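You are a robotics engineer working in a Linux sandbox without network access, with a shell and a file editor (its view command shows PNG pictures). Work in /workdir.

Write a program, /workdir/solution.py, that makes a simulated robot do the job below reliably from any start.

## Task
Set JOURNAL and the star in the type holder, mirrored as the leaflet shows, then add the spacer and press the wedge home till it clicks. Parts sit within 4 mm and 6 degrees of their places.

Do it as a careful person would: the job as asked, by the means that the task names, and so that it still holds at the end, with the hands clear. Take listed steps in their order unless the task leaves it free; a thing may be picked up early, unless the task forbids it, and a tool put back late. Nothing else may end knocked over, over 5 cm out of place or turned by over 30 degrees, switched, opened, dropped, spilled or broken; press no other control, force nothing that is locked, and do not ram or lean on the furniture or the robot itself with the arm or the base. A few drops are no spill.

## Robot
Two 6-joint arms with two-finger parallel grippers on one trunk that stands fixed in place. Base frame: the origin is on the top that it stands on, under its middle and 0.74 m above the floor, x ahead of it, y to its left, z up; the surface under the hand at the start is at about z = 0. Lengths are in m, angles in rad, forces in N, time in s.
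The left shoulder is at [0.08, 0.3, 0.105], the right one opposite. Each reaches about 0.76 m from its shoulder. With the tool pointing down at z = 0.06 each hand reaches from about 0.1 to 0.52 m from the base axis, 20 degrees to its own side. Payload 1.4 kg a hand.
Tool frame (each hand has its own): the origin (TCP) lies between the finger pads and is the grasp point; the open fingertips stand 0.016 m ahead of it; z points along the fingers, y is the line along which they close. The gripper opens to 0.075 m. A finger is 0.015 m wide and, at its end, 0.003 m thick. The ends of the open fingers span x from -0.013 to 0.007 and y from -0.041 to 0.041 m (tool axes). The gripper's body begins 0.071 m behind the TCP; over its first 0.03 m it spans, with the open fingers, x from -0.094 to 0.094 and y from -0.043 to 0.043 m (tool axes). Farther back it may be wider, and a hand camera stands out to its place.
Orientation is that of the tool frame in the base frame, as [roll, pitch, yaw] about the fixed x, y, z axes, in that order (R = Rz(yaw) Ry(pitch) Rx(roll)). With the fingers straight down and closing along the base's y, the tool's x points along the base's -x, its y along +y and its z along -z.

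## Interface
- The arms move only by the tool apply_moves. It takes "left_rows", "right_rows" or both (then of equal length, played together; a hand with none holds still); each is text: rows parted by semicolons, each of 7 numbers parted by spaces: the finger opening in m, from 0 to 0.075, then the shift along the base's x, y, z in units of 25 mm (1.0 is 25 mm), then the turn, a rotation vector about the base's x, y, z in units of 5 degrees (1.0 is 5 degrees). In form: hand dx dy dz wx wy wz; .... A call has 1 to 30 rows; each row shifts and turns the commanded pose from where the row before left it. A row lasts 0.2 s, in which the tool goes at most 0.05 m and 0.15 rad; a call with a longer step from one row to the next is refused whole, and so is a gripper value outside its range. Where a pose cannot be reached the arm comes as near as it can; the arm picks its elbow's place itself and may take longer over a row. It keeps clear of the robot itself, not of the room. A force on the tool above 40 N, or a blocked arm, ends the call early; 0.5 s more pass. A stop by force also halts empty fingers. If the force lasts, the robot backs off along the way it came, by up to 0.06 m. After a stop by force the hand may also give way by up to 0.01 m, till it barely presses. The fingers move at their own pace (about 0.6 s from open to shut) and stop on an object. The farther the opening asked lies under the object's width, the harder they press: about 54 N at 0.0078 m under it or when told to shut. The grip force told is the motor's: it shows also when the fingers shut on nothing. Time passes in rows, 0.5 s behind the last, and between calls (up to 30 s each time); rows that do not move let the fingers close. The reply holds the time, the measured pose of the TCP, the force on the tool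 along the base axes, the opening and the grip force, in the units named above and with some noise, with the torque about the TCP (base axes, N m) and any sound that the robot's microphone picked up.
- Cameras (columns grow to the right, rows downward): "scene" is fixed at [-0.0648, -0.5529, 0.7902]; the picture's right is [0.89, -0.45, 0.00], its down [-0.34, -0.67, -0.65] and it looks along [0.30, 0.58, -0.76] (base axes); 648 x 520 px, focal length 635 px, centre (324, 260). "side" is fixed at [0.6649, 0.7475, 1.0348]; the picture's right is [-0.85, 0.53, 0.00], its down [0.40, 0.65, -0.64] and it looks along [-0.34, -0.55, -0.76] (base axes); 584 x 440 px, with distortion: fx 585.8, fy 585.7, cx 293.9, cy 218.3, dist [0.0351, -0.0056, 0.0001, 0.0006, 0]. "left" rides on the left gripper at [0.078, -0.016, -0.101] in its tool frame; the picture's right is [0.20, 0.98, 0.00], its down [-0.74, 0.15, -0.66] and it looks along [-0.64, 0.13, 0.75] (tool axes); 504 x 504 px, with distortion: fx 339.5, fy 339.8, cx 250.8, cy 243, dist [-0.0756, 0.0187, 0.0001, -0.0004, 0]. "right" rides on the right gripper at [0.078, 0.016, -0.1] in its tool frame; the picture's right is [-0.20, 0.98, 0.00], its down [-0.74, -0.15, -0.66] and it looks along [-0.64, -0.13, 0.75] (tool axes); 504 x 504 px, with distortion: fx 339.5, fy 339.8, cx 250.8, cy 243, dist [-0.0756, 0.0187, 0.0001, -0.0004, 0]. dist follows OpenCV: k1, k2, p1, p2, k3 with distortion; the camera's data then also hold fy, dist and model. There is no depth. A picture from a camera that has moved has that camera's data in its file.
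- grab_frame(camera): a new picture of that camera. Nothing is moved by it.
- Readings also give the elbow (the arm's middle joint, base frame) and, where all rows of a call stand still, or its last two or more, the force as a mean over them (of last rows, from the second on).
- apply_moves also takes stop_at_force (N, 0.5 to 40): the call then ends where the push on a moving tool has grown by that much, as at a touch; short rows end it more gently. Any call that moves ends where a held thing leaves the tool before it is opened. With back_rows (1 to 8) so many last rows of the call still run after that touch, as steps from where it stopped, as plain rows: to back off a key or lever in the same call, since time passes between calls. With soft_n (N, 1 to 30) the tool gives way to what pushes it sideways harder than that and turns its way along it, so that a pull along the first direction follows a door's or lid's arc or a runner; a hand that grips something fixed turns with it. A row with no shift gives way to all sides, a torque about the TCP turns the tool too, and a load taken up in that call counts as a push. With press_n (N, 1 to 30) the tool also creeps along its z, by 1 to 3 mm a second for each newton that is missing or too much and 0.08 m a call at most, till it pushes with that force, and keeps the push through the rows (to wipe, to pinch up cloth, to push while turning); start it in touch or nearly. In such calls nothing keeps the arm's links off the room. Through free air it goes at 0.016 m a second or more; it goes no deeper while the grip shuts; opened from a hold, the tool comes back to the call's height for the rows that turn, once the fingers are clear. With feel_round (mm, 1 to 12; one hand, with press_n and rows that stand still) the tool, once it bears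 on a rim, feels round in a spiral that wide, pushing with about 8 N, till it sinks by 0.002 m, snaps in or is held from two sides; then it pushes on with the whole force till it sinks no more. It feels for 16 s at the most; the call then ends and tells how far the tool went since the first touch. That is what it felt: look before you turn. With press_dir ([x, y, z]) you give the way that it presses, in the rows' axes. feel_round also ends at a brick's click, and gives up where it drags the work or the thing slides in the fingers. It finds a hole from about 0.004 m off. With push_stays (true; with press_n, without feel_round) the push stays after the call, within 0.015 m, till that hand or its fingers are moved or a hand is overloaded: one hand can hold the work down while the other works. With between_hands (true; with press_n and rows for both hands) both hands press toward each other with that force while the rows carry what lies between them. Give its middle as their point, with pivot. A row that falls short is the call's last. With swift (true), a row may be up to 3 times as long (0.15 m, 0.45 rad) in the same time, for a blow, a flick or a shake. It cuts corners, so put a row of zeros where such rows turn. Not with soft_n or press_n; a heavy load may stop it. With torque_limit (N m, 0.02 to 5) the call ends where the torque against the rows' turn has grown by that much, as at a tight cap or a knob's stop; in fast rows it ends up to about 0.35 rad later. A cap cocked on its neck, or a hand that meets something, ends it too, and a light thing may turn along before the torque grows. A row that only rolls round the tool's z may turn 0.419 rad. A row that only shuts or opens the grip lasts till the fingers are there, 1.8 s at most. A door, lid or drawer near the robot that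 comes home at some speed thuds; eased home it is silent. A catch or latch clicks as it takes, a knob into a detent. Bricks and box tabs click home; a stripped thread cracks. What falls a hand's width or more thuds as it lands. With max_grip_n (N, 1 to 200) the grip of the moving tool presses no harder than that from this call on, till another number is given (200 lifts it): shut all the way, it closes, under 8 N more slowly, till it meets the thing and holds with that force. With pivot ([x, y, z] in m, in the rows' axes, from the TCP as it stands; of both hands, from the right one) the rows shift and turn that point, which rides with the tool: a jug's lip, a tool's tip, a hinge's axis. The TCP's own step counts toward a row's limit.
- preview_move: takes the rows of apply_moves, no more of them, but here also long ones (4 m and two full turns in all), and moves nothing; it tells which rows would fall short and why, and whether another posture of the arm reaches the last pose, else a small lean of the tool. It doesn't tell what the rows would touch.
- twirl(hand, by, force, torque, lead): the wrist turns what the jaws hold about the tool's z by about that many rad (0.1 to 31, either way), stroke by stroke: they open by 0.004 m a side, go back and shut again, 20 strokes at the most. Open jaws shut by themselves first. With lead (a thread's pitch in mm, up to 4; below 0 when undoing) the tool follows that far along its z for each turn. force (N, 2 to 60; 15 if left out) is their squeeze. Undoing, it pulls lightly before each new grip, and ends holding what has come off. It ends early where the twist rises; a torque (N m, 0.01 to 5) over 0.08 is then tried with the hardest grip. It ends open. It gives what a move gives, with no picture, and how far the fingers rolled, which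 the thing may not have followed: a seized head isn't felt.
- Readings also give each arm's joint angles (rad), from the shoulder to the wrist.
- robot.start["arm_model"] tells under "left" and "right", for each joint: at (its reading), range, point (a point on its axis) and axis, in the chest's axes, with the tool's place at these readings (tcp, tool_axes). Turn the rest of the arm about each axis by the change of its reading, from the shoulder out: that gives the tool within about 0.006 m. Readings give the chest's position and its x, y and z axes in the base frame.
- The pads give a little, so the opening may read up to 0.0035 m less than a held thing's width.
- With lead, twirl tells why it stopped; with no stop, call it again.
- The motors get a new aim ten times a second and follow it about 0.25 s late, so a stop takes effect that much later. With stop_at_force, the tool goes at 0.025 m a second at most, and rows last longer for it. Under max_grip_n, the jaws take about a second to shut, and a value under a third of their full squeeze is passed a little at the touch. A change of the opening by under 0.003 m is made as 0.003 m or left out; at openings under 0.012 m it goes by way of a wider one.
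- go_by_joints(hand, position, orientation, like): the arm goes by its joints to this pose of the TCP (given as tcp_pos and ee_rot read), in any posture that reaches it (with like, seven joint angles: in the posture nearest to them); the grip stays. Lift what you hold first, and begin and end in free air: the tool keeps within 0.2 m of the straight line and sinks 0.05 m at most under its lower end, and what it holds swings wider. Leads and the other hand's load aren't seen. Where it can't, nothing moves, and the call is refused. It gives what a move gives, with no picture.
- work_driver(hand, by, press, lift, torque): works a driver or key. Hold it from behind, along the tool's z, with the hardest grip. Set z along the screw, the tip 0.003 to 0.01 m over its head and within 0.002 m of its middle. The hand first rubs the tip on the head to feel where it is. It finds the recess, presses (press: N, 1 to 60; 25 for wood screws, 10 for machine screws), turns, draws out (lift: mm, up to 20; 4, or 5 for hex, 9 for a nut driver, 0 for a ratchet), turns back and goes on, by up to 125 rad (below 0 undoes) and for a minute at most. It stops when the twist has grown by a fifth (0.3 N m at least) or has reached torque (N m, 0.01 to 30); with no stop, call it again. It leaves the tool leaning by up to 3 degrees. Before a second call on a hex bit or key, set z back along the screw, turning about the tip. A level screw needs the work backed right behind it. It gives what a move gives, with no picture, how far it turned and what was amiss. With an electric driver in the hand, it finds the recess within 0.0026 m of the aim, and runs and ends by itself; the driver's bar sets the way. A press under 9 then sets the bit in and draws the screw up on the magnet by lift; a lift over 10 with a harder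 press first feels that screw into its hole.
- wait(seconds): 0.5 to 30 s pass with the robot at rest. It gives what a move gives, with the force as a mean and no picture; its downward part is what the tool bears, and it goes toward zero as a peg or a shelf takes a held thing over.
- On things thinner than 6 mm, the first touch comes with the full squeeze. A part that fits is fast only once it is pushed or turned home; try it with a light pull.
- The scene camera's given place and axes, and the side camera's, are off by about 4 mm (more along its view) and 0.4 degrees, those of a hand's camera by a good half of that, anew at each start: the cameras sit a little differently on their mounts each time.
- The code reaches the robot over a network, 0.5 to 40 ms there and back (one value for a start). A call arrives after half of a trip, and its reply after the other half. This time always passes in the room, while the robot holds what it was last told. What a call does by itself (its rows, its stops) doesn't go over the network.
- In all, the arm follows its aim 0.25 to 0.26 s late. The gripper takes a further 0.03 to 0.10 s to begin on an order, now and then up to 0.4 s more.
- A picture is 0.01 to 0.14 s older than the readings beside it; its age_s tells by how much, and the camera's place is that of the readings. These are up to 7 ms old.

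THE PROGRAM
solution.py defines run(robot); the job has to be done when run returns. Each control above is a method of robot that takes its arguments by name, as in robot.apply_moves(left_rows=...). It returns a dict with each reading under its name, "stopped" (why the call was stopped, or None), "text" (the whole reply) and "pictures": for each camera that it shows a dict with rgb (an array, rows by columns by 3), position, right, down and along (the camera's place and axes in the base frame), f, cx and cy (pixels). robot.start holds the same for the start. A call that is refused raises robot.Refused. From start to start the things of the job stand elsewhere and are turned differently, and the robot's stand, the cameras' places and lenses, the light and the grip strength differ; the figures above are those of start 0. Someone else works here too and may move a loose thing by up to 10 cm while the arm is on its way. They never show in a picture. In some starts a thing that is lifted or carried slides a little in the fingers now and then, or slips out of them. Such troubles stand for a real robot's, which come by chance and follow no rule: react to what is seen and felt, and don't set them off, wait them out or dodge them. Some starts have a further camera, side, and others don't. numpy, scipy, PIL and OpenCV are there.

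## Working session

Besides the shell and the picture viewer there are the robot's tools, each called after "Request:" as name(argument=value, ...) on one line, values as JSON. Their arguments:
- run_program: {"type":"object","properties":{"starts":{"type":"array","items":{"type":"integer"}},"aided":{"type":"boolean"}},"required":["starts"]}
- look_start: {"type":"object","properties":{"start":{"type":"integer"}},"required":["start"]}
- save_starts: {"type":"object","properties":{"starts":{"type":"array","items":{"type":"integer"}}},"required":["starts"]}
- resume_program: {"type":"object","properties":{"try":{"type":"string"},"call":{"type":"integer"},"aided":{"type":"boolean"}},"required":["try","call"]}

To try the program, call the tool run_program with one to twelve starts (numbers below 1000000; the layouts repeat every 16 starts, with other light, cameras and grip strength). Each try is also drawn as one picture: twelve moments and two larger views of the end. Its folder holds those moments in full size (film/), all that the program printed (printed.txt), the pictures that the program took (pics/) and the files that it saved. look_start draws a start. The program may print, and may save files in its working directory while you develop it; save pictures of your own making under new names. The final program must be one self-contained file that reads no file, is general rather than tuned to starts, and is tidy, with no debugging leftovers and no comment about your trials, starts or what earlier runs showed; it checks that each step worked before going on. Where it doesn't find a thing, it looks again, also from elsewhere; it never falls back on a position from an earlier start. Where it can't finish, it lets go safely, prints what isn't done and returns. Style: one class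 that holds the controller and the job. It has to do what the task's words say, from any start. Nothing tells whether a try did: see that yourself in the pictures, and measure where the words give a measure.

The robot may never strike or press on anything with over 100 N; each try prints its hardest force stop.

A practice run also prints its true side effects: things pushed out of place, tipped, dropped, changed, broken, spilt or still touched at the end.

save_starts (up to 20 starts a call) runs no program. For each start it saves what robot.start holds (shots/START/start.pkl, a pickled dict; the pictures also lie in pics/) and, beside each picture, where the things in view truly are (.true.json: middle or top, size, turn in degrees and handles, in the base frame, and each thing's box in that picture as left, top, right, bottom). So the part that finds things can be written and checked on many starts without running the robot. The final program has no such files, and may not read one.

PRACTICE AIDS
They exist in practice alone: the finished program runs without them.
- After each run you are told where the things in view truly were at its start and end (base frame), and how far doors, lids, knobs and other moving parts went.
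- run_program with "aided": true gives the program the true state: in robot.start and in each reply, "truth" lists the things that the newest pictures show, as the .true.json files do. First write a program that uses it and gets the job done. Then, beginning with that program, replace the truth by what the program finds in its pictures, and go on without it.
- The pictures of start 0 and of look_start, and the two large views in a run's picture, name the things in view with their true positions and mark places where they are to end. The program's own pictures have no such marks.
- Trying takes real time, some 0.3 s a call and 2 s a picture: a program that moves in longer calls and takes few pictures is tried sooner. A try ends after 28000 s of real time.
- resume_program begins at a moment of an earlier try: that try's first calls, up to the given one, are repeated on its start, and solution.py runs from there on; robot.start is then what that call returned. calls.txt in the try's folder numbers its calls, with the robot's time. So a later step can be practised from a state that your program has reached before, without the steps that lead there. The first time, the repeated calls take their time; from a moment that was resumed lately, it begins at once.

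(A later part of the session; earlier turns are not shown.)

```bash
cd /workdir && sed -n 1,480p src/d_class.py
```

```text
# --------------------------------------------------------------------------------------------- job

class Typesetter:
    """Controls both arms and does the job. A step that goes wrong raises RuntimeError and is tried anew."""

    def __init__(self, robot):
        self.robot, self.reply = robot, robot.start
        self.random = np.random.default_rng(0)
        self.models = {name: part_model(name) for name in SIZES} | {"holder": holder_model()}
        self.arms = {hand: arm_geometry(robot.start, hand) for hand in HANDS}
        self.cameras = [camera for camera in robot.start["pictures"] if camera not in HANDS]
        self.things, self.leaflet, self.hints, self.viewpoints = {}, None, [], []
        self.holder_lost, self.clicked, self.unchecked = True, False, []
        self.mat, self.table_edges, self.walls = np.zeros(GROUND.shape[:2], np.uint8), None, None
        sizes = [ARM_ERRORS.shape[1]] * len(HANDS) + [6] * len(self.models)
        ends = np.cumsum(sizes)
        self.slots = {name: np.arange(end - size, end) for name, size, end in zip([*HANDS, *self.models], sizes, ends)}
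        self.state, self.covariance = np.zeros(ends[-1]), np.zeros((ends[-1], ends[-1]))
        for hand, arm in self.arms.items():
            tool, slot = read_tool(robot.start, hand), self.slots[hand]
            self.state[slot], self.covariance[slot, slot] = ARM_ERRORS[0], ARM_ERRORS[1] ** 2
            arm.mount = inverse(tool) @ camera_of(robot.start["pictures"][hand])
            arm.joints, arm.slack, arm.opening, arm.parked = solve(arm, tool), np.zeros(6), WIDE_OPEN, None
            arm.barred = np.full((1, 6), 9.0)
            self.restart(hand)

    # ---- what is known

    def locate(self, name, state=None):
        """The pose of the table, of a hand's tool or of a thing, for the filter's state or several others."""
        state = self.state if state is None else state
        if name == "table":
            return np.eye(4)
        if name in HANDS:
            return true_tool(self.arms[name], self.arms[name].joints, state[..., self.slots[name]])
        thing = self.things[name]
        return self.locate(thing.parent, state) @ nudged(thing.anchor, state[..., self.slots[name]])

    def relative(self, name, parent):
        return inverse(self.locate(parent)) @ self.locate(name)

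    def camera(self, hand, state):
        return self.locate(hand, state) @ self.arms[hand].mount @ twist(state[..., self.slots[hand][MOUNT]])

    def on(self, *parents):
        return [name for name in SIZES if name in self.things and self.things[name].parent in parents]

    def missing(self, colour):
        return [name for name in SIZES if COLOURS[name] == colour and name not in self.things]

    def solids(self, names):
        return [(self.locate(name), faces) for name in names for faces in self.models[name].solids]

    def put(self, name, parent, anchor, deviations):
        """Starts anew on a thing that rests at this pose in its parent's frame."""
        slot = self.slots[name]
        self.things[name] = SimpleNamespace(parent=parent, anchor=anchor)
        self.state[slot] = self.covariance[slot] = self.covariance[:, slot] = 0
        self.loosen(name, deviations)

    def loosen(self, name, deviations):
        self.covariance[self.slots[name], self.slots[name]] += deviations ** 2

    def put_on_table(self, name, place, doubt):
        place = squared(place, 2)
        place[2, 3] = np.abs(place[2, :3]) @ self.models[name].half
        self.put(name, "table", place, spread(doubt, doubt, 0.1, 0.2, 0.2, doubt))

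    def expect(self, hand, name):
        """The pose of a thing in the hand's camera, and how it changes with the filter's state."""
        states = self.state + 1e-6 * np.eye(len(self.state) + 1, len(self.state), -1)
        poses = inverse(self.camera(hand, states)) @ self.locate(name, states)
        return poses[0], untwist(inverse(poses[0]) @ poses[1:]).T / 1e-6

    def fuse(self, view, name, fit):
        """Takes in a fitted pose; one that lies far from what was expected counts for less."""
        floor = (0.15 * MM, 0.012, 0.8 * DEG) if name in SIZES else (0.15 * MM, 0.003, 0.15 * DEG)
        noise, before = fit.covariance + sight_spread(fit.pose, *floor, 0, UP), self.state
        for _ in range(2):
            expected, jacobian = self.expect(view.hand, name)
            surprise = untwist(inverse(expected) @ fit.measured) + jacobian @ (self.state - before)
            own = jacobian @ self.covariance @ jacobian.T
            oddness = surprise @ np.linalg.solve(own + noise, surprise)
            total = own + noise * max(1, oddness / 15)
            gain = np.linalg.solve(total, jacobian @ self.covariance).T
            self.state = before + gain @ surprise
        self.covariance -= gain @ total @ gain.T
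        self.covariance = (self.covariance + self.covariance.T) / 2
        return oddness

    def note_tool(self, hand, tool):
        """Takes in a new reading of the tool's pose; what was learnt of the posture fades with the way gone."""
        arm, drift = self.arms[hand], self.slots[hand][DRIFT]
        joints = solve(arm, tool)
        if np.isnan(joints).any():
            joints = np.delete(self.reply[f"{hand}_joint angles"], 2)
        kept = np.exp(-length(joints - arm.joints) / 0.6)
        arm.slack, arm.joints = np.clip(arm.slack + (joints - arm.joints) / (0.12 * DEG), -1, 1), joints
        self.state[drift] *= kept
        self.covariance[drift] *= kept
        self.covariance[:, drift] *= kept
        self.covariance[drift, drift] += (1 - kept ** 2) * ARM_ERRORS[1, DRIFT] ** 2

    # ---- room to move

    def reach(self, hand, tools, margin=0.04):
        """The joints that bring the true tool to these poses; NaN where they come too near a limit."""
        arm, errors = self.arms[hand], self.state[self.slots[hand]]
        true = solve(arm, inverse(on_base(arm, errors)) @ tools)
        joints = true - give(arm, true - errors[OFFSET], errors)
        allowed = (leeway(arm, joints) > margin) & (KDTree(arm.barred).query(np.nan_to_num(joints))[0] > 0.15)
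        return np.where(allowed[..., None], joints, np.nan)

    def balls(self, hand, joints, opening, load=()):
        """Balls for the arm's links and then for the hand and its load, at each of these joint poses."""
        arm, errors = self.arms[hand], self.state[self.slots[hand]]
        own = np.array([*hand_balls(opening, np.sign(arm.mount[1, 3])), *[(*point, 0, 0) for point in load]])
        middles = carry(true_tool(arm, joints, errors), own[:, :3])
        sizes = np.broadcast_to(own[:, 3:], middles.shape[:-1] + (2,))
        return link_balls(arm, joints + give(arm, joints, errors)), np.concatenate([middles, sizes], -1)

    def robot_balls(self, hand, resting=True):
        """Balls for the foot, both bases and each arm but the one named, parked or as it stands."""
        balls = [FOOT] + [[(*arm.base[:2], z, 0.047) for z in (0.03, 0.07, 0.11)] for arm in self.arms.values()]
        for other, arm in self.arms.items():
            if other != hand:
                joints = arm.parked if resting and arm.parked is not None else arm.joints
                balls += [some[:, :4] for some in self.balls(other, joints, WIDE_OPEN)]
        return np.concatenate(balls)

    def leaflet_boxes(self):
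        if self.leaflet is None:
            return []
        half = np.array([LEAFLET_SIZE[0], 0.01, LEAFLET_SIZE[1]]) / 2
        return [(self.leaflet @ pose(turn(0, -LEAFLET_LEAN)) @ shift(0, half[1], half[2]), half),
                (self.leaflet @ shift(0, 0.14, 0.08), np.array([half[0], 0.06, 0.08]))]

    def holder_boxes(self):
        if "holder" not in self.things:
            return []
        return [(self.locate("holder") @ shift(*middle), half) for middle, half in np.array(HOLDER_BLOCKS) * MM]

    def low_boxes(self, without=None):
        """The poses and half sizes of what stands on the table."""
        plates = [(shift(*arm.base), np.array([0.036, 0.1, 0.02])) for arm in self.arms.values()]
        parts = [(self.locate(name), self.models[name].half) for name in self.on("table", "holder") if name != without]
        return plates + parts + self.holder_boxes()

    def on_table(self, points, margin):
        return (points[..., :2] @ self.table_edges[:, :2].T + self.table_edges[:, 2]).max(-1) < -margin

    def to_walls(self, balls):
        """The room that balls have left to where a wall may stand, a little beyond the table."""
        return 40 * MM - ((balls[..., :2] @ self.walls[:, :2].T + self.walls[:, 2]).max(-1) + balls[..., 3]).max(-1)

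    def clearance(self, hand, joints, opening, without=None, load=(), floor=0.0):
        """The room left at each of these joint poses: to what lies on the table, and to all that is large."""
        links, own = self.balls(hand, joints, opening, load)
        gaps = (own[..., 2] - own[..., 3]).min(1) - floor
        for frame, half in self.low_boxes(without):
            near = box_distance(own[:, ::9, :3], frame, half).min(1) < 0.07
            gaps[near] = np.minimum(gaps[near], (box_distance(own[near, :, :3], frame, half) - own[0, :, 3]).min(1))
        moving, fixed = np.concatenate([links[:, 4:], own], 1), self.robot_balls(hand)
        fixed = fixed[fixed[:, 3] > 0]
        to_fixed = (cdist(moving[..., :3].reshape(-1, 3), fixed[:, :3]) - fixed[:, 3]).min(1).reshape(len(joints), -1)
        to_upper_arm = (length(own[:, :, None, :3] - links[:, None, :5, :3]) - links[:, None, :5, 3]).min(2)
        wide = [to_fixed - moving[..., 3:].sum(-1) + 6 * MM, to_upper_arm - own[..., 3:].sum(-1) + 6 * MM,
                length(moving[..., :2]) - POLE[0, 3] - moving[..., 3] - 2 * MM, self.to_walls(moving)[:, None]]
        wide += [box_distance(moving[..., :3], *box) - moving[..., 3] - 5 * MM for box in self.leaflet_boxes()]
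        return np.array([gaps, np.hstack(wide).min(1)])

    # ---- motion

    def restart(self, hand):
        arm = self.arms[hand]
        arm.aim, arm.command, arm.lead, arm.bias = arm.joints, forward(arm, arm.joints), np.zeros(6), np.zeros(6)

    def send(self, hand, path, opening=None, **options):
        """Plays one row for each joint pose and leads each joint by its friction."""
        arm = self.arms[hand]
        arm.opening = arm.opening if opening is None else opening
        for first in range(0, len(path), 30):
            rows, aim, lead, command = [], arm.aim, arm.lead, arm.command
            for joints in path[first:first + 30]:
                aim, lead, before = joints, np.clip(lead + 2 * (joints - aim), -FRICTION, FRICTION), command
                command = forward(arm, aim + lead + arm.bias)
                rows.append(row_text(arm.opening, command, before))
            self.reply = self.robot.apply_moves(**{f"{hand}_rows": ";".join(rows)}, **options)
            arm.aim, arm.lead, arm.command = aim, lead, command
            self.note_tool(hand, read_tool(self.reply, hand))
            stopped = self.reply["stopped"]
            if re.search("snap|click", str(self.reply.get("heard"))) and self.is_set("spacer"):
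                self.clicked = True
            if "out of reach" in self.reply["text"]:
                stopped, arm.barred = "a pose was out of reach", np.r_[arm.barred, path[-1:]]
            if stopped:
                self.restart(hand)
            self.check_hold(hand)
            if stopped:
                raise RuntimeError(f"the {hand} arm stopped: {stopped}")

    def check_hold(self, hand):
        for name in self.on(hand):
            if self.reply[f"{hand}_grip_width"] < self.width(name, self.relative(hand, name)) - 5.5 * MM:
                self.lose(name)
                raise RuntimeError("it slipped out")

    def lose(self, name):
        self.hints.insert(0, SimpleNamespace(colour=COLOURS[name], spot=self.locate(name)[:3, 3]))
        del self.things[name]
        self.unchecked = self.on("holder")

    def rest(self, hand):
        """Accepts where the arm has come to rest in free air, so that the next move starts from there."""
        arm = self.arms[hand]
        offset = arm.aim + arm.lead + arm.bias - arm.joints
        arm.lead = np.clip(offset - arm.bias, -FRICTION, FRICTION)
        arm.aim, arm.bias = arm.joints, offset - arm.lead

    def glide(self, hand, joints, stride=0.012):
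        """A short move with no regard to what is in the way."""
        arm = self.arms[hand]
        if np.isnan(joints).any():
            raise RuntimeError(f"the {hand} arm can't reach the pose")
        self.send(hand, timed(arm, joint_path(arm, arm.aim, joints), stride))
        self.rest(hand)

    def settle(self, hand, tool, tolerance, tries=3):
        """Glides to a pose in free air and trims it till the fingertips are within the tolerance."""
        for _ in range(tries):
            self.glide(hand, self.reach(hand, tool, 0.0))
            if self.miss(hand, tool) < tolerance:
                break

    def miss(self, hand, tool):
        error = difference(tool @ shift(*FINGERTIP), self.locate(hand) @ shift(*FINGERTIP))
        return length(error * [1, 1, 0.5, 0.025, 0.025, 0.025])

    def travel(self, hand, goal, opening=None, onward=()):
        """Parks the other arm and goes to the joint pose."""
        for other, arm in self.arms.items():
            if other != hand and arm.parked is not None and np.abs(arm.aim - arm.parked).max() > 0.1:
                self.follow(other, arm.parked, WIDE_OPEN)
        self.follow(hand, goal, opening, onward)

    def follow(self, hand, goal, opening, onward=()):
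        path = timed(self.arms[hand], self.route(hand, goal, opening, onward), 0.028 if self.on(hand) else 0.04)
        self.send(hand, path, None if self.on(hand) else opening)
        self.rest(hand)

    def above(self, hand, tool, height):
        """The joints for a pose this high above the given one, or somewhat less where a limit is in the way."""
        joints = self.reach(hand, pose(position=np.outer(np.linspace(1, 0.5, 6), height * UP)) @ tool, 0.0)
        return joints[np.isnan(joints[:, 0]).argmin()]

    def hover(self, hand, tool, opening=None):
        """Travels to above the pose, if the arm can come down from there with some play."""
        around = pose(position=np.array([(1, 0, 0), (0, 1, 0), (-1, 0, 0), (0, -1, 0)]) * 5 * MM) @ tool
        onward = [joints for joints in self.reach(hand, around, 0.02) if not np.isnan(joints).any()]
        self.travel(hand, self.above(hand, tool, HOVER), opening, onward)

    def route(self, hand, goal, opening, onward):
        """The shortest free way found to the joint pose, from which the arm can also go on through further ones."""
        arm, start = self.arms[hand], self.arms[hand].aim
        if np.isnan(goal).any():
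            raise RuntimeError(f"the {hand} arm can't reach the pose")
        load = [point for name in self.on(hand)
                for point in carry(self.relative(name, hand), corners(self.models[name].half))]
        width = self.reply[f"{hand}_grip_width"] if load else max(arm.opening, opening or 0)

        def room(path):
            return self.clearance(hand, path, width, load=load, floor=30 * MM).min(1)

        detours = [[]]
        for _ in range(150):
            shares = np.sort(self.random.uniform(-0.1, 1.1, self.random.integers(1, 3)).clip(0, 1))
            stops = start + shares[:, None] * (goal - start)
            inward = np.r_[0, 1, 1, 1, 1, 0] * (self.folded(hand, 0) - stops)
            stops += self.random.uniform(0, 1) * (inward + self.random.normal(0, 0.2, 6))
            detours += [list(stops)] * int(leeway(arm, stops).min() > 0.04)
        detours.sort(key=lambda stops: length(np.diff([start, *stops, goal], axis=0)).sum())
        at_ends, refusals = room(np.array([start, goal])) - 2 * MM, 0
        for wanted, stops in itertools.product(([12 * MM, 25 * MM], [8 * MM, 8 * MM]), detours):
            path = joint_path(arm, start, *stops, goal)
            if (leeway(arm, path).min() > min(0.02, leeway(arm, np.array([start, goal])).min() - 0.01)
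                    and np.all(room(path) >= np.minimum(wanted, at_ends))):
                samples = [*path[np.linspace(1, len(path) - 1, min(len(path) - 1, 26)).astype(int)], *onward]
                _, short = self.preview(hand, samples, width)
                if not short:
                    return path
                refusals += 1
                if short[0] >= len(samples) - len(onward) or len(samples) - len(onward) in short or refusals > 8:
                    break
        arm.barred = np.r_[arm.barred, [goal]]
        raise RuntimeError(f"the {hand} arm finds no free way")

    def preview(self, hand, path, opening):
        """What the robot itself says against rows along the path, and the numbers of those that fall short."""
        tools = [self.arms[hand].command, *forward(self.arms[hand], np.array(path))]
        rows = ";".join(row_text(opening, tool, before) for before, tool in zip(tools, tools[1:]))
        text = self.robot.preview_move(**{f"{hand}_rows": rows})["text"]
        short = re.search(r"fall short: row ([\d, ]+)", text)
        return text, [int(number) for number in short.group(1).split(",")] if short else []

    def meets_body(self, hand, tool):
        """Whether the robot's own body is in the way of this pose or of the one above it; if so, bars it."""
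        arm = self.arms[hand]
        for joints in self.reach(hand, np.array([tool, shift(z=HOVER) @ tool]), 0.0):
            if np.isnan(joints).any():
                return True
            text, _ = self.preview(hand, [joints], 0.045)
            if "robot's body" in text and "no clear posture" in text:
                arm.barred = np.r_[arm.barred, [joints]]
                return True
        return False

    def folded(self, hand, swing):
        """Joints that draw the hand in above the table, swung outward by this angle."""
        arm = self.arms[hand]
        heading = swing * np.sign(arm.base[1])
        return solve(arm, pose(pointing(heading, 15 * DEG), arm.base + turn(2, heading) @ [0.2, 0, 0.16]))

    def rise(self, hand, height=HOVER):
        self.glide(hand, self.above(hand, self.locate(hand), height))

    def lower(self, hand, tool):
        self.glide(hand, self.reach(hand, tool, 0.0), 0.004)

    def set_fingers(self, hand, opening):
        self.send(hand, [self.arms[hand].aim] * 2, opening)

    # ---- seeing

    def snap(self, camera):
        """A new picture with its camera's true pose, its colours and masks that leave the robot out."""
        picture = self.robot.grab_frame(camera=camera)["pictures"][camera]
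        view = SimpleNamespace(picture=picture, image=np.float32(picture["rgb"]), camera=camera_of(picture),
                               hand=camera, solids=[])
        gripper, view.depth = np.zeros(view.image.shape[:2], np.uint8), np.full(view.image.shape[:2], 9, "f4")
        if camera in HANDS:
            view.camera = self.camera(camera, self.state)
            tool = inverse(view.camera) @ self.locate(camera)
            for hull in hand_hulls(self.reply[f"{camera}_grip_width"]):
                view.solids.append((tool, faces_of(hull)))
                cv2.fillConvexPoly(gripper, cv2.convexHull(np.int32(project(picture, carry(tool, hull)))), 1)
        balls = np.r_[POLE, self.robot_balls(camera, resting=False)]
        middles = carry(inverse(view.camera), balls[:, :3])
        for middle, radius in sorted(zip(middles, balls[:, 3]), key=lambda ball: -ball[0][2]):
            if middle[2] > 0.06 and length(middle[:2]) < 1.4 * middle[2]:
                size = (radius + (0 if camera in HANDS else 0.008)) * picture["f"] / middle[2]
                cv2.circle(view.depth, np.int32(project(picture, middle)), int(size), middle[2], cv2.FILLED)
        view.depth[:4] = view.depth[-4:] = view.depth[:, :4] = view.depth[:, -4:] = 0
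        free = (view.depth > 8) & (cv2.dilate(gripper, np.ones((9, 9), np.uint8)) == 0)
        view.free, view.colours = np.float32(free), colour_classes(picture["rgb"], free)
        self.map_table(view)
        return view

    def map_table(self, view):
        """Adds what is seen of the table to its outline. A wall may stand at each edge but the robot's own."""
        near = length(GROUND - view.camera[:3, 3]) < (1.4 if view.hand in HANDS else 2.2) * view.camera[2, 3]
        pixels = project(view.picture, carry(inverse(view.camera), GROUND))
        self.mat |= near & (sample(cv2.erode(view.colours["mat"], np.ones((5, 5), np.uint8)), pixels) > 0.9)
        outlines = cv2.findContours(cv2.morphologyEx(self.mat, cv2.MORPH_OPEN, np.ones((3, 3), np.uint8)),
                                    cv2.RETR_EXTERNAL, cv2.CHAIN_APPROX_SIMPLE)[0]
        points = [GROUND[line[:, 0, 1], line[:, 0, 0], :2] for line in outlines if cv2.contourArea(line) > 100]
        points += [corners(0.06, arm.base)[:, :2] for arm in self.arms.values()] + [corners(0.06)[:, :2]]
        self.table_edges = ConvexHull(np.concatenate(points)).equations
        own_side = self.table_edges[self.table_edges[:, 2].argmax(), :2]
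        self.walls = self.table_edges[self.table_edges[:, :2] @ own_side < 0.6]

    def fit(self, view, name, guess, covariance):
        """Fits a thing's edges near the guess, with all else that is known as what may hide them."""
        model, solids = self.models[name], list(view.solids)
        for other in self.things:
            frame = inverse(self.camera(view.hand, self.state)) @ self.locate(other)
            if other != name and length(frame[:3, 3] - guess[:3, 3]) < 0.2:
                solids += [(frame, faces) for faces in self.models[other].solids]
        solids += [(None, faces) for faces in model.solids]
        if name == "holder":
            model = with_handle(model, inverse(guess)[:3, 3])
        return fit_edges(view, model, guess, covariance, solids)

    def track(self, view, name, moved=np.zeros(6)):
        """Refines a known thing that may have moved so much; False if it isn't there, None if it is out of sight."""
        slot, covariance = self.slots[name], self.covariance.copy()
        covariance[slot, slot] += moved ** 2
        guess, jacobian = self.expect(view.hand, name)
        doubt = 2 * jacobian @ covariance @ jacobian.T + np.diag(spread(0.3, 0.3, 0.3, 0.3, 0.3, 0.3) ** 2)
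        fit = self.fit(view, name, guess, doubt)
        if fit is None or fit.share < 0.35:
            return None
        if fit.score < (0.45 if name in ("spacer", "wedge") else 0.55):
            return False
        self.covariance = covariance
        self.fuse(view, name, fit)
        view.camera = self.camera(view.hand, self.state)
        return True

    def calibrate_camera(self, hand):
        """Finds from the fingers' outlines how the camera sits on the hand."""
        for opening in (0.046, WIDE_OPEN):
            self.set_fingers(hand, opening)
            view = self.snap(hand)
            guess, jacobian = self.expect(hand, hand)
            doubt = 2 * jacobian @ self.covariance @ jacobian.T + np.diag(spread(0.3, 0.3, 0.3, 0.1, 0.1, 0.1) ** 2)
            fit = fit_edges(view, finger_model(self.reply[f"{hand}_grip_width"]), guess, doubt, tries=16)
            if fit is not None and fit.score > 0.5:
                self.fuse(view, hand, fit)

    def look_at(self, point, distance, hands=HANDS):
        """Takes a picture of the point from a nearby pose, if it can from one that it hasn't used for it."""
        heading, lean, stretch = (grid.ravel() for grid in np.meshgrid(
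            np.arange(0, 360, 15) * DEG, np.arange(-45, 41, 12) * DEG, [1, 1.2, 1.5, 1.9]))
        used = np.array([eye for aim, eye in self.viewpoints if length(aim - point) < 0.04]).reshape(-1, 3)
        choices = []
        for hand in hands:
            arm, rotations = self.arms[hand], pointing(heading, lean)
            eyes = point - rotations @ (arm.mount[:3, :3] @ [0, -0.29, 0.96]) * (distance * stretch)[:, None]
            joints = self.reach(hand, pose(rotations, eyes - rotations @ arm.mount[:3, 3]), 0.08)
            usable = np.flatnonzero(~np.isnan(joints[:, 0]))
            if len(usable):
                usable = usable[self.clearance(hand, joints[usable], WIDE_OPEN, floor=30 * MM).min(0) > 25 * MM]
            costs = (0.5 * length(joints - arm.aim) + 3 * lean ** 2 + 5 * (stretch - 1)
                     + 4 * np.exp(-(cdist(eyes, used) / 0.14) ** 2).sum(1))
            choices += [(costs[i], hand, joints[i], eyes[i]) for i in usable]
        for _, hand, joints, eye in sorted(choices, key=lambda choice: choice[0])[:12:3]:
            with contextlib.suppress(RuntimeError):
                self.travel(hand, joints, WIDE_OPEN)
                self.viewpoints.append((point, eye))
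                return self.snap(hand)
        return None

    def outward(self, hand):
        """How far the folded arm can swing outward and keep off the walls."""
        swings = np.arange(70, -30, -10) * DEG
        room = self.to_walls(np.concatenate(self.balls(hand, np.array([self.folded(hand, swing) for swing in swings]),
                                                       WIDE_OPEN), 1))
        return swings[np.minimum(room, 30 * MM).argmax()]

    def overviews(self):
        """Pictures of the fixed cameras with the arms drawn in and swung two ways."""
        views = []
        for inward in (60 * DEG, 0):
            for hand, arm in self.arms.items():
                arm.parked = None
                self.follow(hand, self.folded(hand, max(self.outward(hand) - inward, -35 * DEG)), WIDE_OPEN)
            views += [self.snap(camera) for camera in self.cameras]
        for arm in self.arms.values():
            arm.parked = arm.aim
        return views

    def strays(self, view):
        """Blobs on the table that no known thing explains."""
        found, boxes = [], self.leaflet_boxes() + self.holder_boxes()[-1:]
        for colour in LARGEST_BLOB:
            alike = [name for name in self.things if COLOURS.get(name, "grey") == colour]
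            solids = self.solids(alike) + [(frame, faces_of(corners(half))) for frame, half in boxes]
            found += find_blobs(view, colour, render(view, solids, (5 if view.hand in HANDS else 9) * MM)[1] > 0)
        return [blob for blob in found if self.on_table(blob.spot, -0.03)]

    def identify(self, view, spot):
        """Tells which loose letter stands upright at the spot, and takes it into the filter."""
        names = [name for name in GLYPHS if name not in self.on("holder", *HANDS)]
        matches, fits = read_face(view, spot, names), []
        for likeness, name, place in matches[:10]:
            if likeness > max(0.78, matches[0][0] - 0.07):
                guess = inverse(view.camera) @ place
                fit = self.fit(view, name, guess, sight_spread(guess, MM, 0.03, 2 * DEG, 3 * DEG, view.camera[2, :3]))
                if fit is not None and fit.score > 0.55:
                    fits.append((fit.score + 0.5 * likeness, name, place, fit))
        if not fits:
            return None
        _, name, place, fit = max(fits, key=lambda entry: entry[0])
        self.put_on_table(name, place, 15)
        self.fuse(view, name, fit)
        view.camera = self.camera(view.hand, self.state)
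        return name
```

```bash
cd /workdir && sed -n 481,960p src/d_class.py
```

```text
    def take_in(self, view):
        """Identifies the upright letters among the strays in a hand's picture, and notes the others."""
        for blob in self.strays(view):
            upright = blob.colour == "brass" and blob.clear and self.beside_holder(blob.spot) > 10 * MM
            if not (upright and self.identify(view, blob.spot)):
                self.hints.append(blob)

    def beside_holder(self, point):
        return min(box_distance(point * [1, 1, 0], *box) for box in self.holder_boxes())

    def explanations(self, views, name, spot):
        """Ways in which the part may lie near the spot, each with its merit, name, pose and its edges' match."""
        half, found = self.models[name].half, []
        heights = [0, FLOOR, RAIL_TOP, FLOOR + 0.023] if self.beside_holder(spot) < 0.05 else [0, 0.008]
        for (score, block), bonus in zip(likely_poses(views, name, spot, heights, self.random), (0.05, 0)):
            if score < (25 if name == "spacer" else 120):
                continue
            turns = [resting for resting in restings() if np.abs(np.abs(resting) @ half - half).max() < 2.6 * MM]
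            for place in block @ pose(turns[:1] if name == "spacer" else turns):
                fits, votes = [], 0.0
                for view in views:
                    guess = inverse(view.camera) @ place
                    fit = self.fit(view, name, guess, sight_spread(guess, 2 * MM, 0.02, 5 * DEG, 0, UP))
                    if fit is not None and fit.share > 0.35:
                        fits.append(fit.score)
                        votes += face_vote(view, name, view.camera @ fit.pose) * fit.share
                if len(fits) > 1:
                    found.append((np.mean(fits) + bonus + votes / 2, name, place, np.mean(fits)))
        return found

    def examine(self, colour, spot):
        """Looks at a spot from several sides to tell which missing part of this colour lies there, and how."""
        views, self.viewpoints, spot = [], [], np.r_[spot[:2], 0.016]
        for count in range(1, 6):
            view = self.look_at(spot, 0.2)
            if view is None:
                return
            if self.beside_holder(spot) < 0.15:
                self.track(view, "holder", spread(1.5, 1.5, 0, 0, 0, 1))
            self.take_in(view)
            near = [blob.spot for blob in self.strays(view) if blob.colour == colour and length(blob.spot - spot) < 0.06]
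            names, views = self.missing(colour), views + [view]
            if not names or not (near or views[1:] or self.beside_holder(spot) < 0.03):
                return
            spot = min(near, key=lambda other: length(other - spot), default=spot)
            alike = [name for name in self.things if COLOURS.get(name, "grey") == colour]
            view.clues = clues(view, colour, self.solids(alike), self.solids(self.on("table", "holder", *HANDS)),
                               self.solids(["holder"]))
            if count > (2 if names[1:] else 1):
                found = [entry for name in names for entry in self.explanations(views, name, spot)]
                if not found or self.decide(found, view, 0.04 * (5 - count)):
                    return

    def decide(self, explanations, view, lead):
        """Takes the best explanation into the filter if it has this lead over all that differ from it."""
        merit, name, place, match = max(explanations, key=lambda entry: entry[0])
        rivals = [other[0] for other in explanations
                  if other[1] != name or length(difference(other[2], place @ twins_of(name))[:, 3:]).min() > 30 * DEG]
        if match < (0.45 if name in ("spacer", "wedge") else 0.55) or merit - max(rivals, default=0) < lead:
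            return False
        if abs(place[2, 3] - np.abs(place[2, :3]) @ self.models[name].half) < 0.5 * MM < np.abs(place[2, :3]).max() - 0.999:
            self.put_on_table(name, place, 5)
        else:
            parent = "holder" if self.beside_holder(place[:3, 3]) < 0 else "table"
            self.put(name, parent, inverse(self.locate(parent)) @ place, spread(2, 2, 2, 6, 6, 6))
        self.track(view, name)
        return True

    def find_holder(self, views=None):
        """Finds the holder in the fixed cameras' pictures or else all over the table, and measures it."""
        self.measure_holder(views or self.overviews())
        if self.holder_lost:
            self.measure_holder(list(self.scan(self.locate("holder")[:3, 3])))
        if self.holder_lost:
            raise RuntimeError("it isn't to be seen")

    def measure_holder(self, views):
        guess, _ = coarse_search(views, HOLDER_MARKS)
        self.put("holder", "table", guess, spread(8, 8, 0.05, 0.02, 0.02, 2))
        for hand in sorted(HANDS, key=lambda hand: -length(self.arms[hand].base - guess[:3, 3])):
            for _ in range(2):
                view = self.look_at(carry(self.locate("holder"), [0, 0.02, FLOOR]), 0.25, [hand])
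                if view is None:
                    break
                guess = inverse(view.camera) @ coarse_search([view], HOLDER_MARKS)[0]
                fit = self.fit(view, "holder", guess, sight_spread(guess, 4 * MM, 0.04, 3 * DEG, 2 * DEG, view.camera[2, :3]))
                if fit is not None and fit.score > 0.5:
                    self.fuse(view, "holder", fit)
                    self.holder_lost = False

    def survey(self):
        for hand, arm in self.arms.items():
            swing = arm.joints[0] * arm.sign * np.sign(arm.base[1])
            self.send(hand, timed(arm, joint_path(arm, arm.aim, self.folded(hand, swing)), 0.04))
            self.rest(hand)
            self.calibrate_camera(hand)
        for camera in self.cameras:
            self.snap(camera)
        views = self.overviews()
        self.leaflet = coarse_search(views, LEAFLET_MARKS, 0.01)[0]
        self.find_holder(views)
        self.hints = [blob for view in views for blob in self.strays(view)]

    def follow_hints(self, colour):
        """Examines the noted spots of a colour, each time the nearest, till no part of that colour is missing."""
        looked = []
        while self.missing(colour):
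            done = looked + [self.locate(name)[:3, 3] for name in self.on("table") if COLOURS[name] == colour]
            spots = [hint.spot for hint in self.hints if hint.colour == colour
                     and all(length((hint.spot - other)[:2]) > 0.018 for other in done)]
            if not spots:
                return
            looked.append(min(spots, key=lambda spot: length(spot - (looked or spots)[-len(looked[:1])])))
            self.examine(colour, looked[-1])

    def scan(self, first):
        """Pictures of the whole table from the hands, beginning near a spot."""
        spots = GROUND[::20, ::20].reshape(-1, 3)
        spots = spots[self.on_table(spots, -0.05) & (cdist(spots, [arm.base for arm in self.arms.values()]).min(1) < 0.7)]
        for spot in sorted(spots, key=lambda spot: length(spot - first)):
            view = self.look_at(spot, 0.26)
            if view is not None:
                yield view

    def search(self, colour):
        """Looks for missing parts at the noted spots, with the fixed cameras, on the holder and all over the table."""
        last = [hint.spot for hint in self.hints if hint.colour == colour] + [self.locate("holder")[:3, 3]]
        self.follow_hints(colour)
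        if self.missing(colour):
            self.hints = [blob for view in self.overviews() for blob in self.strays(view)]
            self.follow_hints(colour)
        for along in (-0.07, 0, 0.07):
            if self.missing(colour):
                self.examine(colour, carry(self.locate("holder"), [along, 0, 0]))
        views = self.scan(last[0])
        while self.missing(colour):
            view, self.hints = next(views, None), []
            if view is None:
                raise RuntimeError(f"{', '.join(self.missing(colour))} can't be seen")
            self.take_in(view)
            self.follow_hints(colour)

    # ---- planning

    def holding_costs(self, name, hand, tools, opening, exact=True):
        """What speaks against holding the part with the tool at these poses and coming down to them."""
        arm, shape, tools = self.arms[hand], tools.shape[:-2], tools.reshape(-1, 4, 4)
        costs = np.full(len(tools), np.inf)
        chosen = np.flatnonzero(tools[:, 2, 2] < -0.5)
        joints = self.reach(hand, np.stack([tools[chosen], shift(z=HOVER) @ tools[chosen]]))
        margin = leeway(arm, joints).min(0)
        chosen, joints, margin = chosen[margin > 0], joints[:, margin > 0], margin[margin > 0]
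        if len(chosen):
            outline = hand_balls(opening, np.sign(arm.mount[1, 3]))
            room = (tools[chosen, 2, :3] @ outline[:, :3].T - outline[:, 3]).min(1) + tools[chosen, 2, 3]
            free, berth = room > 0.5 * MM, np.ones(len(room))
            if exact and free.any():
                low, high = (self.clearance(hand, level[free], opening, name) for level in joints)
                room[free], berth[free] = np.minimum(low, high - [[8 * MM], [0]])
            lean = np.arccos(-tools[chosen, 2, 2].clip(-1, 1))
            awkward = ((lean / (30 * DEG)) ** 2 + 8 * (0.22 - margin).clip(0) + (6 - room / MM).clip(0) ** 2 / 10
                       + 2 * (2 - room / MM).clip(0) + (35 - berth / MM).clip(0) ** 2 / 250)
            costs[chosen] = np.where((room > 0.5 * MM) & (berth > 2 * MM), awkward, np.inf)
        return costs.reshape(shape)

    def stages(self, name, rotations):
        """Poses on free parts of the table at which the part may be put down to be taken anew."""
        spots = GROUND[::3, ::3].reshape(-1, 3) + 0.015 * UP
        spots = spots[self.on_table(spots, 0.08) & (spots[:, 0] > 0.11)]
        room = np.min([box_distance(spots, *box) for box in self.low_boxes(name)]
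                      + [box_distance(spots, *box) - 0.06 for box in self.leaflet_boxes()], 0)
        reach = np.array([np.abs(length(spots - arm.base) - 0.33) for arm in self.arms.values()])
        ways = length(spots - self.locate(name)[:3, 3]) + length(spots - self.locate("holder")[:3, 3])
        chosen = []
        for awkward in (reach.max(0), *reach):
            costs = 8 * awkward + ways + 30 * (0.08 - room).clip(0) + np.where(room > 0.04, 0, np.inf)
            for _ in range(3):
                chosen.append(spots[costs.argmin()])
                costs = costs + 10 * (length(spots - chosen[-1]) < 0.07)
        return np.array([pose(turn(2, heading) @ rotation, (*spot[:2], np.abs(rotation[2]) @ self.models[name].half))
                         for rotation in rotations for spot in np.unique(chosen, axis=0)
                         for heading in np.arange(0, 360, 30) * DEG])

    def plan(self, name):
        """The hand, the grasp and the target of the part's next move: its place, or a stage on the way."""
        model, place, holding = self.models[name], self.locate(name), self.things[name].parent
        tools, weakness = grasps_of(model)

        def costs_at(places, exact=True, opening=2 * model.half.max() + 16 * MM):
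            return np.stack([self.holding_costs(name, hand, places[:, None] @ tools, opening, exact)
                             for hand in HANDS], 1)

        if holding in HANDS:
            tools, weakness = np.r_[tools, [self.relative(holding, name)]], np.r_[weakness, 9]
            here = np.full((len(HANDS), len(tools)), np.inf)
            here[HANDS.index(holding), -1] = 0
        else:
            here = costs_at(place[None])[0] + weakness
        goals = place_of(name) @ twins_of(name)
        across = np.where(np.abs(tools[:, 1, 1]) > 0.9, 0, np.inf)
        there = costs_at(self.locate("holder") @ shift(z=MM) @ goals, opening=25 * MM) + across

        def best(onward, targets):
            """The cheapest first move that the robot's body allows, with its cost and its target's number."""
            while True:
                total = here + onward
                target, hand, grasp = np.unravel_index(total.argmin(), total.shape)
                similar = length(difference(tools, tools[grasp]) * [10, 10, 10, 1, 1, 1]) < 0.1
                if np.isfinite(total.min()) and holding not in HANDS and self.meets_body(HANDS[hand], place @ tools[grasp]):
                    here[hand, similar] = np.inf
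                elif np.isfinite(total.min()) and self.meets_body(HANDS[hand], targets[target] @ tools[grasp]):
                    onward[target, hand, similar] = np.inf
                else:
                    return total.min(), target, HANDS[hand], tools[grasp]

        direct_cost, goal, *grip = best(there, self.locate("holder") @ goals)
        direct = *grip, "holder", goals[goal]
        if direct_cost < 6:
            return direct
        level = squared(place, 2)[:3, :3]
        on_the_way = [level] * int(level[2, 2] < 0.9) + list(turn(1, [np.pi / 2, -np.pi / 2])) * int(level[2, 2] < -0.9)
        stages = self.stages(name, [np.eye(3), *on_the_way])
        via, checked, there = costs_at(stages, False), set(), there.min(0) + weakness
        while True:
            to_go = (via + there).min((1, 2))
            onward = (via + to_go[:, None, None]).min(0) + weakness + 3
            cost, stage, *grip = best(via + np.minimum(to_go, (via + onward).min((1, 2)))[:, None, None] + 1, stages)
            if cost >= direct_cost:
                if np.isinf(direct_cost):
                    raise RuntimeError("no grasp brings it to the holder")
                return direct
            if stage in checked:
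                return *grip, "table", stages[stage]
            checked.add(stage)
            via[stage] = costs_at(stages[stage][None])[0]

    # ---- handling

    def width(self, name, tool):
        """The part's width between fingers whose tool has this pose in the part's frame."""
        return 2 * self.models[name].half[np.abs(tool[:3, 1]).argmax()]

    def check_room(self, name, hand, tool, opening):
        joints = self.reach(hand, tool, 0.0)
        if np.isnan(joints).any() or self.clearance(hand, joints[None], opening, name).min() < -0.5 * MM:
            raise RuntimeError(f"the {hand} hand has no room")

    def pick(self, name, hand, grasp):
        width = self.width(name, grasp)

        def tool(height):
            return shift(z=height) @ self.locate(name) @ grasp

        self.hover(hand, tool(0), width + 18 * MM)
        for height, tolerance in ((HOVER, np.inf), (20 * MM, 2 * MM), (0, MM)):
            for _ in range(3):
                if height < HOVER:
                    self.settle(hand, tool(height), tolerance)
                view = self.snap(hand)
                if self.track(view, name) is False and not self.track(view, name, spread(6, 6, 1, 1, 1, 6)):
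                    self.lose(name)
                    self.take_in(view)
                    raise RuntimeError("it isn't where it was")
                if height == HOVER:
                    self.take_in(view)
                    self.check_room(name, hand, tool(0), width + 14 * MM)
                if self.miss(hand, tool(height)) < 1.5 * tolerance:
                    break
        held = squared(self.relative(name, hand), 1)
        held[1, 3] = 0
        self.set_fingers(hand, max(0, width - 9 * MM))
        if not -5 * MM < self.reply[f"{hand}_grip_width"] - width < 2 * MM:
            self.set_fingers(hand, width + 18 * MM)
            self.lose(name)
            raise RuntimeError("the fingers didn't close on it")
        self.put(name, hand, held, spread(0.8, 0.3, 0.8, 0.7, 2, 0.7))
        self.rise(hand)
        self.look_in_hand(name, hand)

    def look_in_hand(self, name, hand):
        """Takes a picture and refines the held part, which may have slid."""
        view = self.snap(hand)
        self.loosen(name, spread(0.3, 0.05, 0.3, 0.1, 0.7, 0.1))
        if not (self.track(view, name) or self.track(view, name, spread(4, 0.3, 4, 0.5, 12, 0.5))):
            raise RuntimeError("it isn't seen in the hand")
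        return view

    def look_at_line(self, view, names=None):
        """Refines the holder, which may have moved, and these parts in it, or else the last one."""
        self.loosen("holder", spread(0.2, 0.2, 0, 0, 0, 0.1))
        if not (self.track(view, "holder") or self.track(view, "holder", spread(6, 6, 0, 0, 0, 3))):
            self.holder_lost = True
            raise RuntimeError("the holder isn't where it was")
        for name in self.on("holder")[-1:] if names is None else names:
            self.track(view, name, spread(0.7, 0.1, 0.3, 0.3, 0.3, 0.5))

    def let_go(self, name, hand):
        self.set_fingers(hand, self.width(name, self.relative(hand, name)) + 10 * MM)

    def put_down(self, name, hand, place):
        """Puts the part on the table; unless it is then seen to lie as meant, it has to be looked for anew."""
        def tool(height):
            return shift(z=height) @ place @ self.relative(hand, name)

        self.hover(hand, tool(0))
        view = self.snap(hand)
        self.track(view, name, spread(1, 0.1, 1, 0.2, 3, 0.2))
        self.take_in(view)
        if min(box_distance(place[:3, 3], *box) for box in self.low_boxes()) < 25 * MM:
            raise RuntimeError("the spot isn't free")
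        self.settle(hand, tool(10 * MM), 1.5 * MM)
        self.lower(hand, tool(-MM))
        left = self.locate(name)
        self.let_go(name, hand)
        self.put_on_table(name, left, 3)
        self.rise(hand)
        view = self.snap(hand)
        if not (self.track(view, name) and (name not in GLYPHS or face_vote(view, name, self.locate(name)) > 0.1)):
            self.lose(name)

    def steer(self, name, hand, goal, tolerance):
        """Brings the held part to this pose in the holder by sight, and tells how far off it still is."""
        for _ in range(4):
            self.settle(hand, self.locate("holder") @ goal @ self.relative(hand, name), tolerance[:2].min(), 2)
            self.look_at_line(self.look_in_hand(name, hand))
            error = difference(self.relative(name, "holder"), goal)
            if np.all(np.abs(error) < tolerance):
                break
        return error

    def gap_middle(self, name):
        """The middle of the free stretch of the channel around the part's place."""
        along, ends = place_of(name)[0, 3], [-CHANNEL[0], CHANNEL[0]]
        for other in self.on("holder"):
            ends += list(carry(self.relative(other, "holder"), self.models[other].hull)[:, 0])
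        return (max(end for end in ends if end < along) + min(end for end in ends if end >= along)) / 2

    def insert(self, name, hand, place):
        """Lowers the part into the channel, if there is room a little short of its place, and slides it there."""
        short = np.clip(place[0, 3] - self.gap_middle(name), -MM, 4 * MM)
        entry = shift(-short) @ place

        def tool(goal, height):
            return self.locate("holder") @ shift(z=height) @ goal @ self.relative(hand, name)

        self.hover(hand, tool(entry, 0))
        self.look_at_line(self.look_in_hand(name, hand))
        self.check_room(name, hand, tool(place, MM), 30 * MM)
        self.steer(name, hand, shift(z=28 * MM) @ entry, spread(2, 2, 3, 3, 3, 3))
        self.steer(name, hand, shift(z=12 * MM) @ entry, spread(1.5, 0.8, 2, 2, 2, 1.5))
        self.lower(hand, tool(entry, 2 * MM))
        self.look_at_line(self.look_in_hand(name, hand))
        if self.relative(name, "holder")[2, 3] - place[2, 3] > (8 if name == "wedge" else 6) * MM:
            raise RuntimeError("it doesn't go into the channel")
        if short > 2 * MM:
            goal = shift(0.6 * MM if self.on("holder") else 0) @ place
            self.steer(name, hand, shift(z=2.5 * MM) @ goal, spread(0.8, 1.5, 2.5, 3, 3, 3))
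        if name != "wedge":
            self.lower(hand, shift(z=place[2, 3] - self.relative(name, "holder")[2, 3]) @ self.locate(hand))
        left = self.relative(name, "holder")[:3, 3] * [1, 0, 1]
        self.let_go(name, hand)
        self.put(name, "holder", pose(place[:3, :3], left), spread(1.5, 0.5, 1.5, 2, 2, 2))
        self.rise(hand, 45 * MM)
        self.unchecked = self.on("holder") if name == "spacer" else self.unchecked + [name]
        self.check_line(self.snap(hand))

    def check_line(self, view=None):
        """Makes sure of the unchecked parts in the holder, if need be from elsewhere; the unseen count as lost."""
        for _ in range(4):
            if self.unchecked and view is None:
                view = self.look_at(self.locate(self.unchecked[0])[:3, 3], 0.2)
            if view is not None:
                self.look_at_line(view, [name for name in self.on("holder") if name not in self.unchecked])
                self.unchecked = [name for name in self.unchecked if not self.seen_in_line(view, name)]
            view = None
        for name in list(self.unchecked):
            self.lose(name)

    def seen_in_line(self, view, name):
        if not (self.track(view, name, spread(1, 0.3, 0.5, 1, 1, 1)) or self.track(view, name, spread(4, 2, 3, 6, 6, 6))):
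            return False
        return name not in GLYPHS or not self.is_set(name) or face_vote(view, name, self.locate(name)) > 0.05

    def is_set(self, name):
        if name not in self.on("holder"):
            return False
        errors = difference(self.relative(name, "holder"), place_of(name) @ twins_of(name))
        height = 9 if name == "wedge" and not self.clicked else 3.5
        return np.any(np.all(np.abs(errors) < spread(3.5, 2, height, 5, 5, 5), 1))

    def move(self, name):
        """Takes the part to its place, or to a stage on the way there."""
        hand, grasp, parent, place = self.plan(name)
        if name not in self.on(hand):
            self.pick(name, hand, grasp)
        (self.insert if parent == "holder" else self.put_down)(name, hand, place)

    def press_wedge(self):
        """Presses the wedge's head with the shut fingertips, harder and harder till it clicks."""
        heading, lean = (grid.ravel() for grid in np.meshgrid(np.arange(0, 360, 10), np.arange(-25, 41, 5)))
        contacts = FINGERTIP + np.outer(np.tanh(lean / 15), [4 * MM, 0, 0])
        touches = pose(pointing(heading * DEG, lean * DEG)) @ pose(position=-contacts)

        def tools(height):
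            return shift(*carry(self.locate("wedge"), self.models["wedge"].half * UP) + height * UP) @ touches

        costs = np.array([self.holding_costs("wedge", hand, tools(0), 0.0) for hand in HANDS])
        if np.isinf(costs.min()):
            raise RuntimeError("no hand reaches it")
        hand, touch = HANDS[costs.argmin() // len(touches)], costs.argmin() % len(touches)
        self.hover(hand, tools(0)[touch], 0.0)
        for height in (30 * MM, 10 * MM, 4 * MM):
            self.settle(hand, tools(height)[touch], MM)
            self.look_at_line(self.snap(hand))
        self.lower(hand, tools(-3 * MM)[touch])
        for force in (12, 18, 24, 30):
            if not self.clicked:
                self.send(hand, [self.arms[hand].aim] * 12, press_n=force, press_dir=[0, 0, -1])
        self.rest(hand)
        self.rise(hand)
        self.set_fingers(hand, WIDE_OPEN)
        self.look_at_line(self.snap(hand), self.on("holder"))
        if not self.clicked:
            raise RuntimeError("it didn't click")

    # ---- the job

    def recover(self):
        """Lifts a hand that is still down among the things."""
        for hand in HANDS:
            height = carry(self.locate(hand), FINGERTIP)[2]
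            if height < HOVER:
                self.rise(hand, HOVER + 25 * MM - height)

    def steps_left(self):
        """What is still to do, in order: each step in words, as a method and with its arguments."""
        steps = [("survey the table", self.survey)] * (self.leaflet is None)
        steps += [("find the holder", self.find_holder)] * self.holder_lost
        steps += [(f"set {name}", self.move, name) for name in self.on(*HANDS)]
        steps += [(f"find {self.missing(colour)[0]}", self.search, colour) for colour in LARGEST_BLOB if self.missing(colour)]
        steps += [(f"check {name}", self.check_line) for name in self.unchecked]
        steps += [(f"set {name}", self.move, name) for name in SIZES if not self.is_set(name)]
        return steps + [("press the wedge home", self.press_wedge)] * (not self.clicked)

    def attempt(self, task, step, *arguments):
        try:
            self.recover()
            step(*arguments)
        except (RuntimeError, self.robot.Refused) as trouble:
            print(f"Trouble ({task}): {trouble}")
            return False
        return True

    def set_aside(self, name, hand):
        stages = self.stages(name, [squared(self.locate(name), 2)[:3, :3]])
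        costs = self.holding_costs(name, hand, stages @ self.relative(hand, name), 0.04)
        self.put_down(name, hand, stages[costs.argmin()])

    def work(self):
        tries, troubles = collections.Counter(), collections.Counter()
        while not self.clicked:
            task, *step = self.steps_left()[0]
            tries[task] += 1
            if tries[task] > 25 or troubles[task] >= (2 if task.startswith("find") else 10):
                break
            troubles[task] += not self.attempt(task, *step)
        for _, hand in itertools.product(range(3), HANDS):
            for name in self.on(hand):
                self.attempt(f"put {name} down", self.set_aside, name, hand)
        for hand in HANDS:
            self.attempt(f"draw the {hand} hand back", self.follow, hand, self.folded(hand, 70 * DEG), WIDE_OPEN)
        left = dict.fromkeys(task for task, *_ in self.steps_left())
        print("Not done: " + "; ".join(left) if left else "The line is set and the wedge has clicked home.")


def run(robot):
    Typesetter(robot).work()
```

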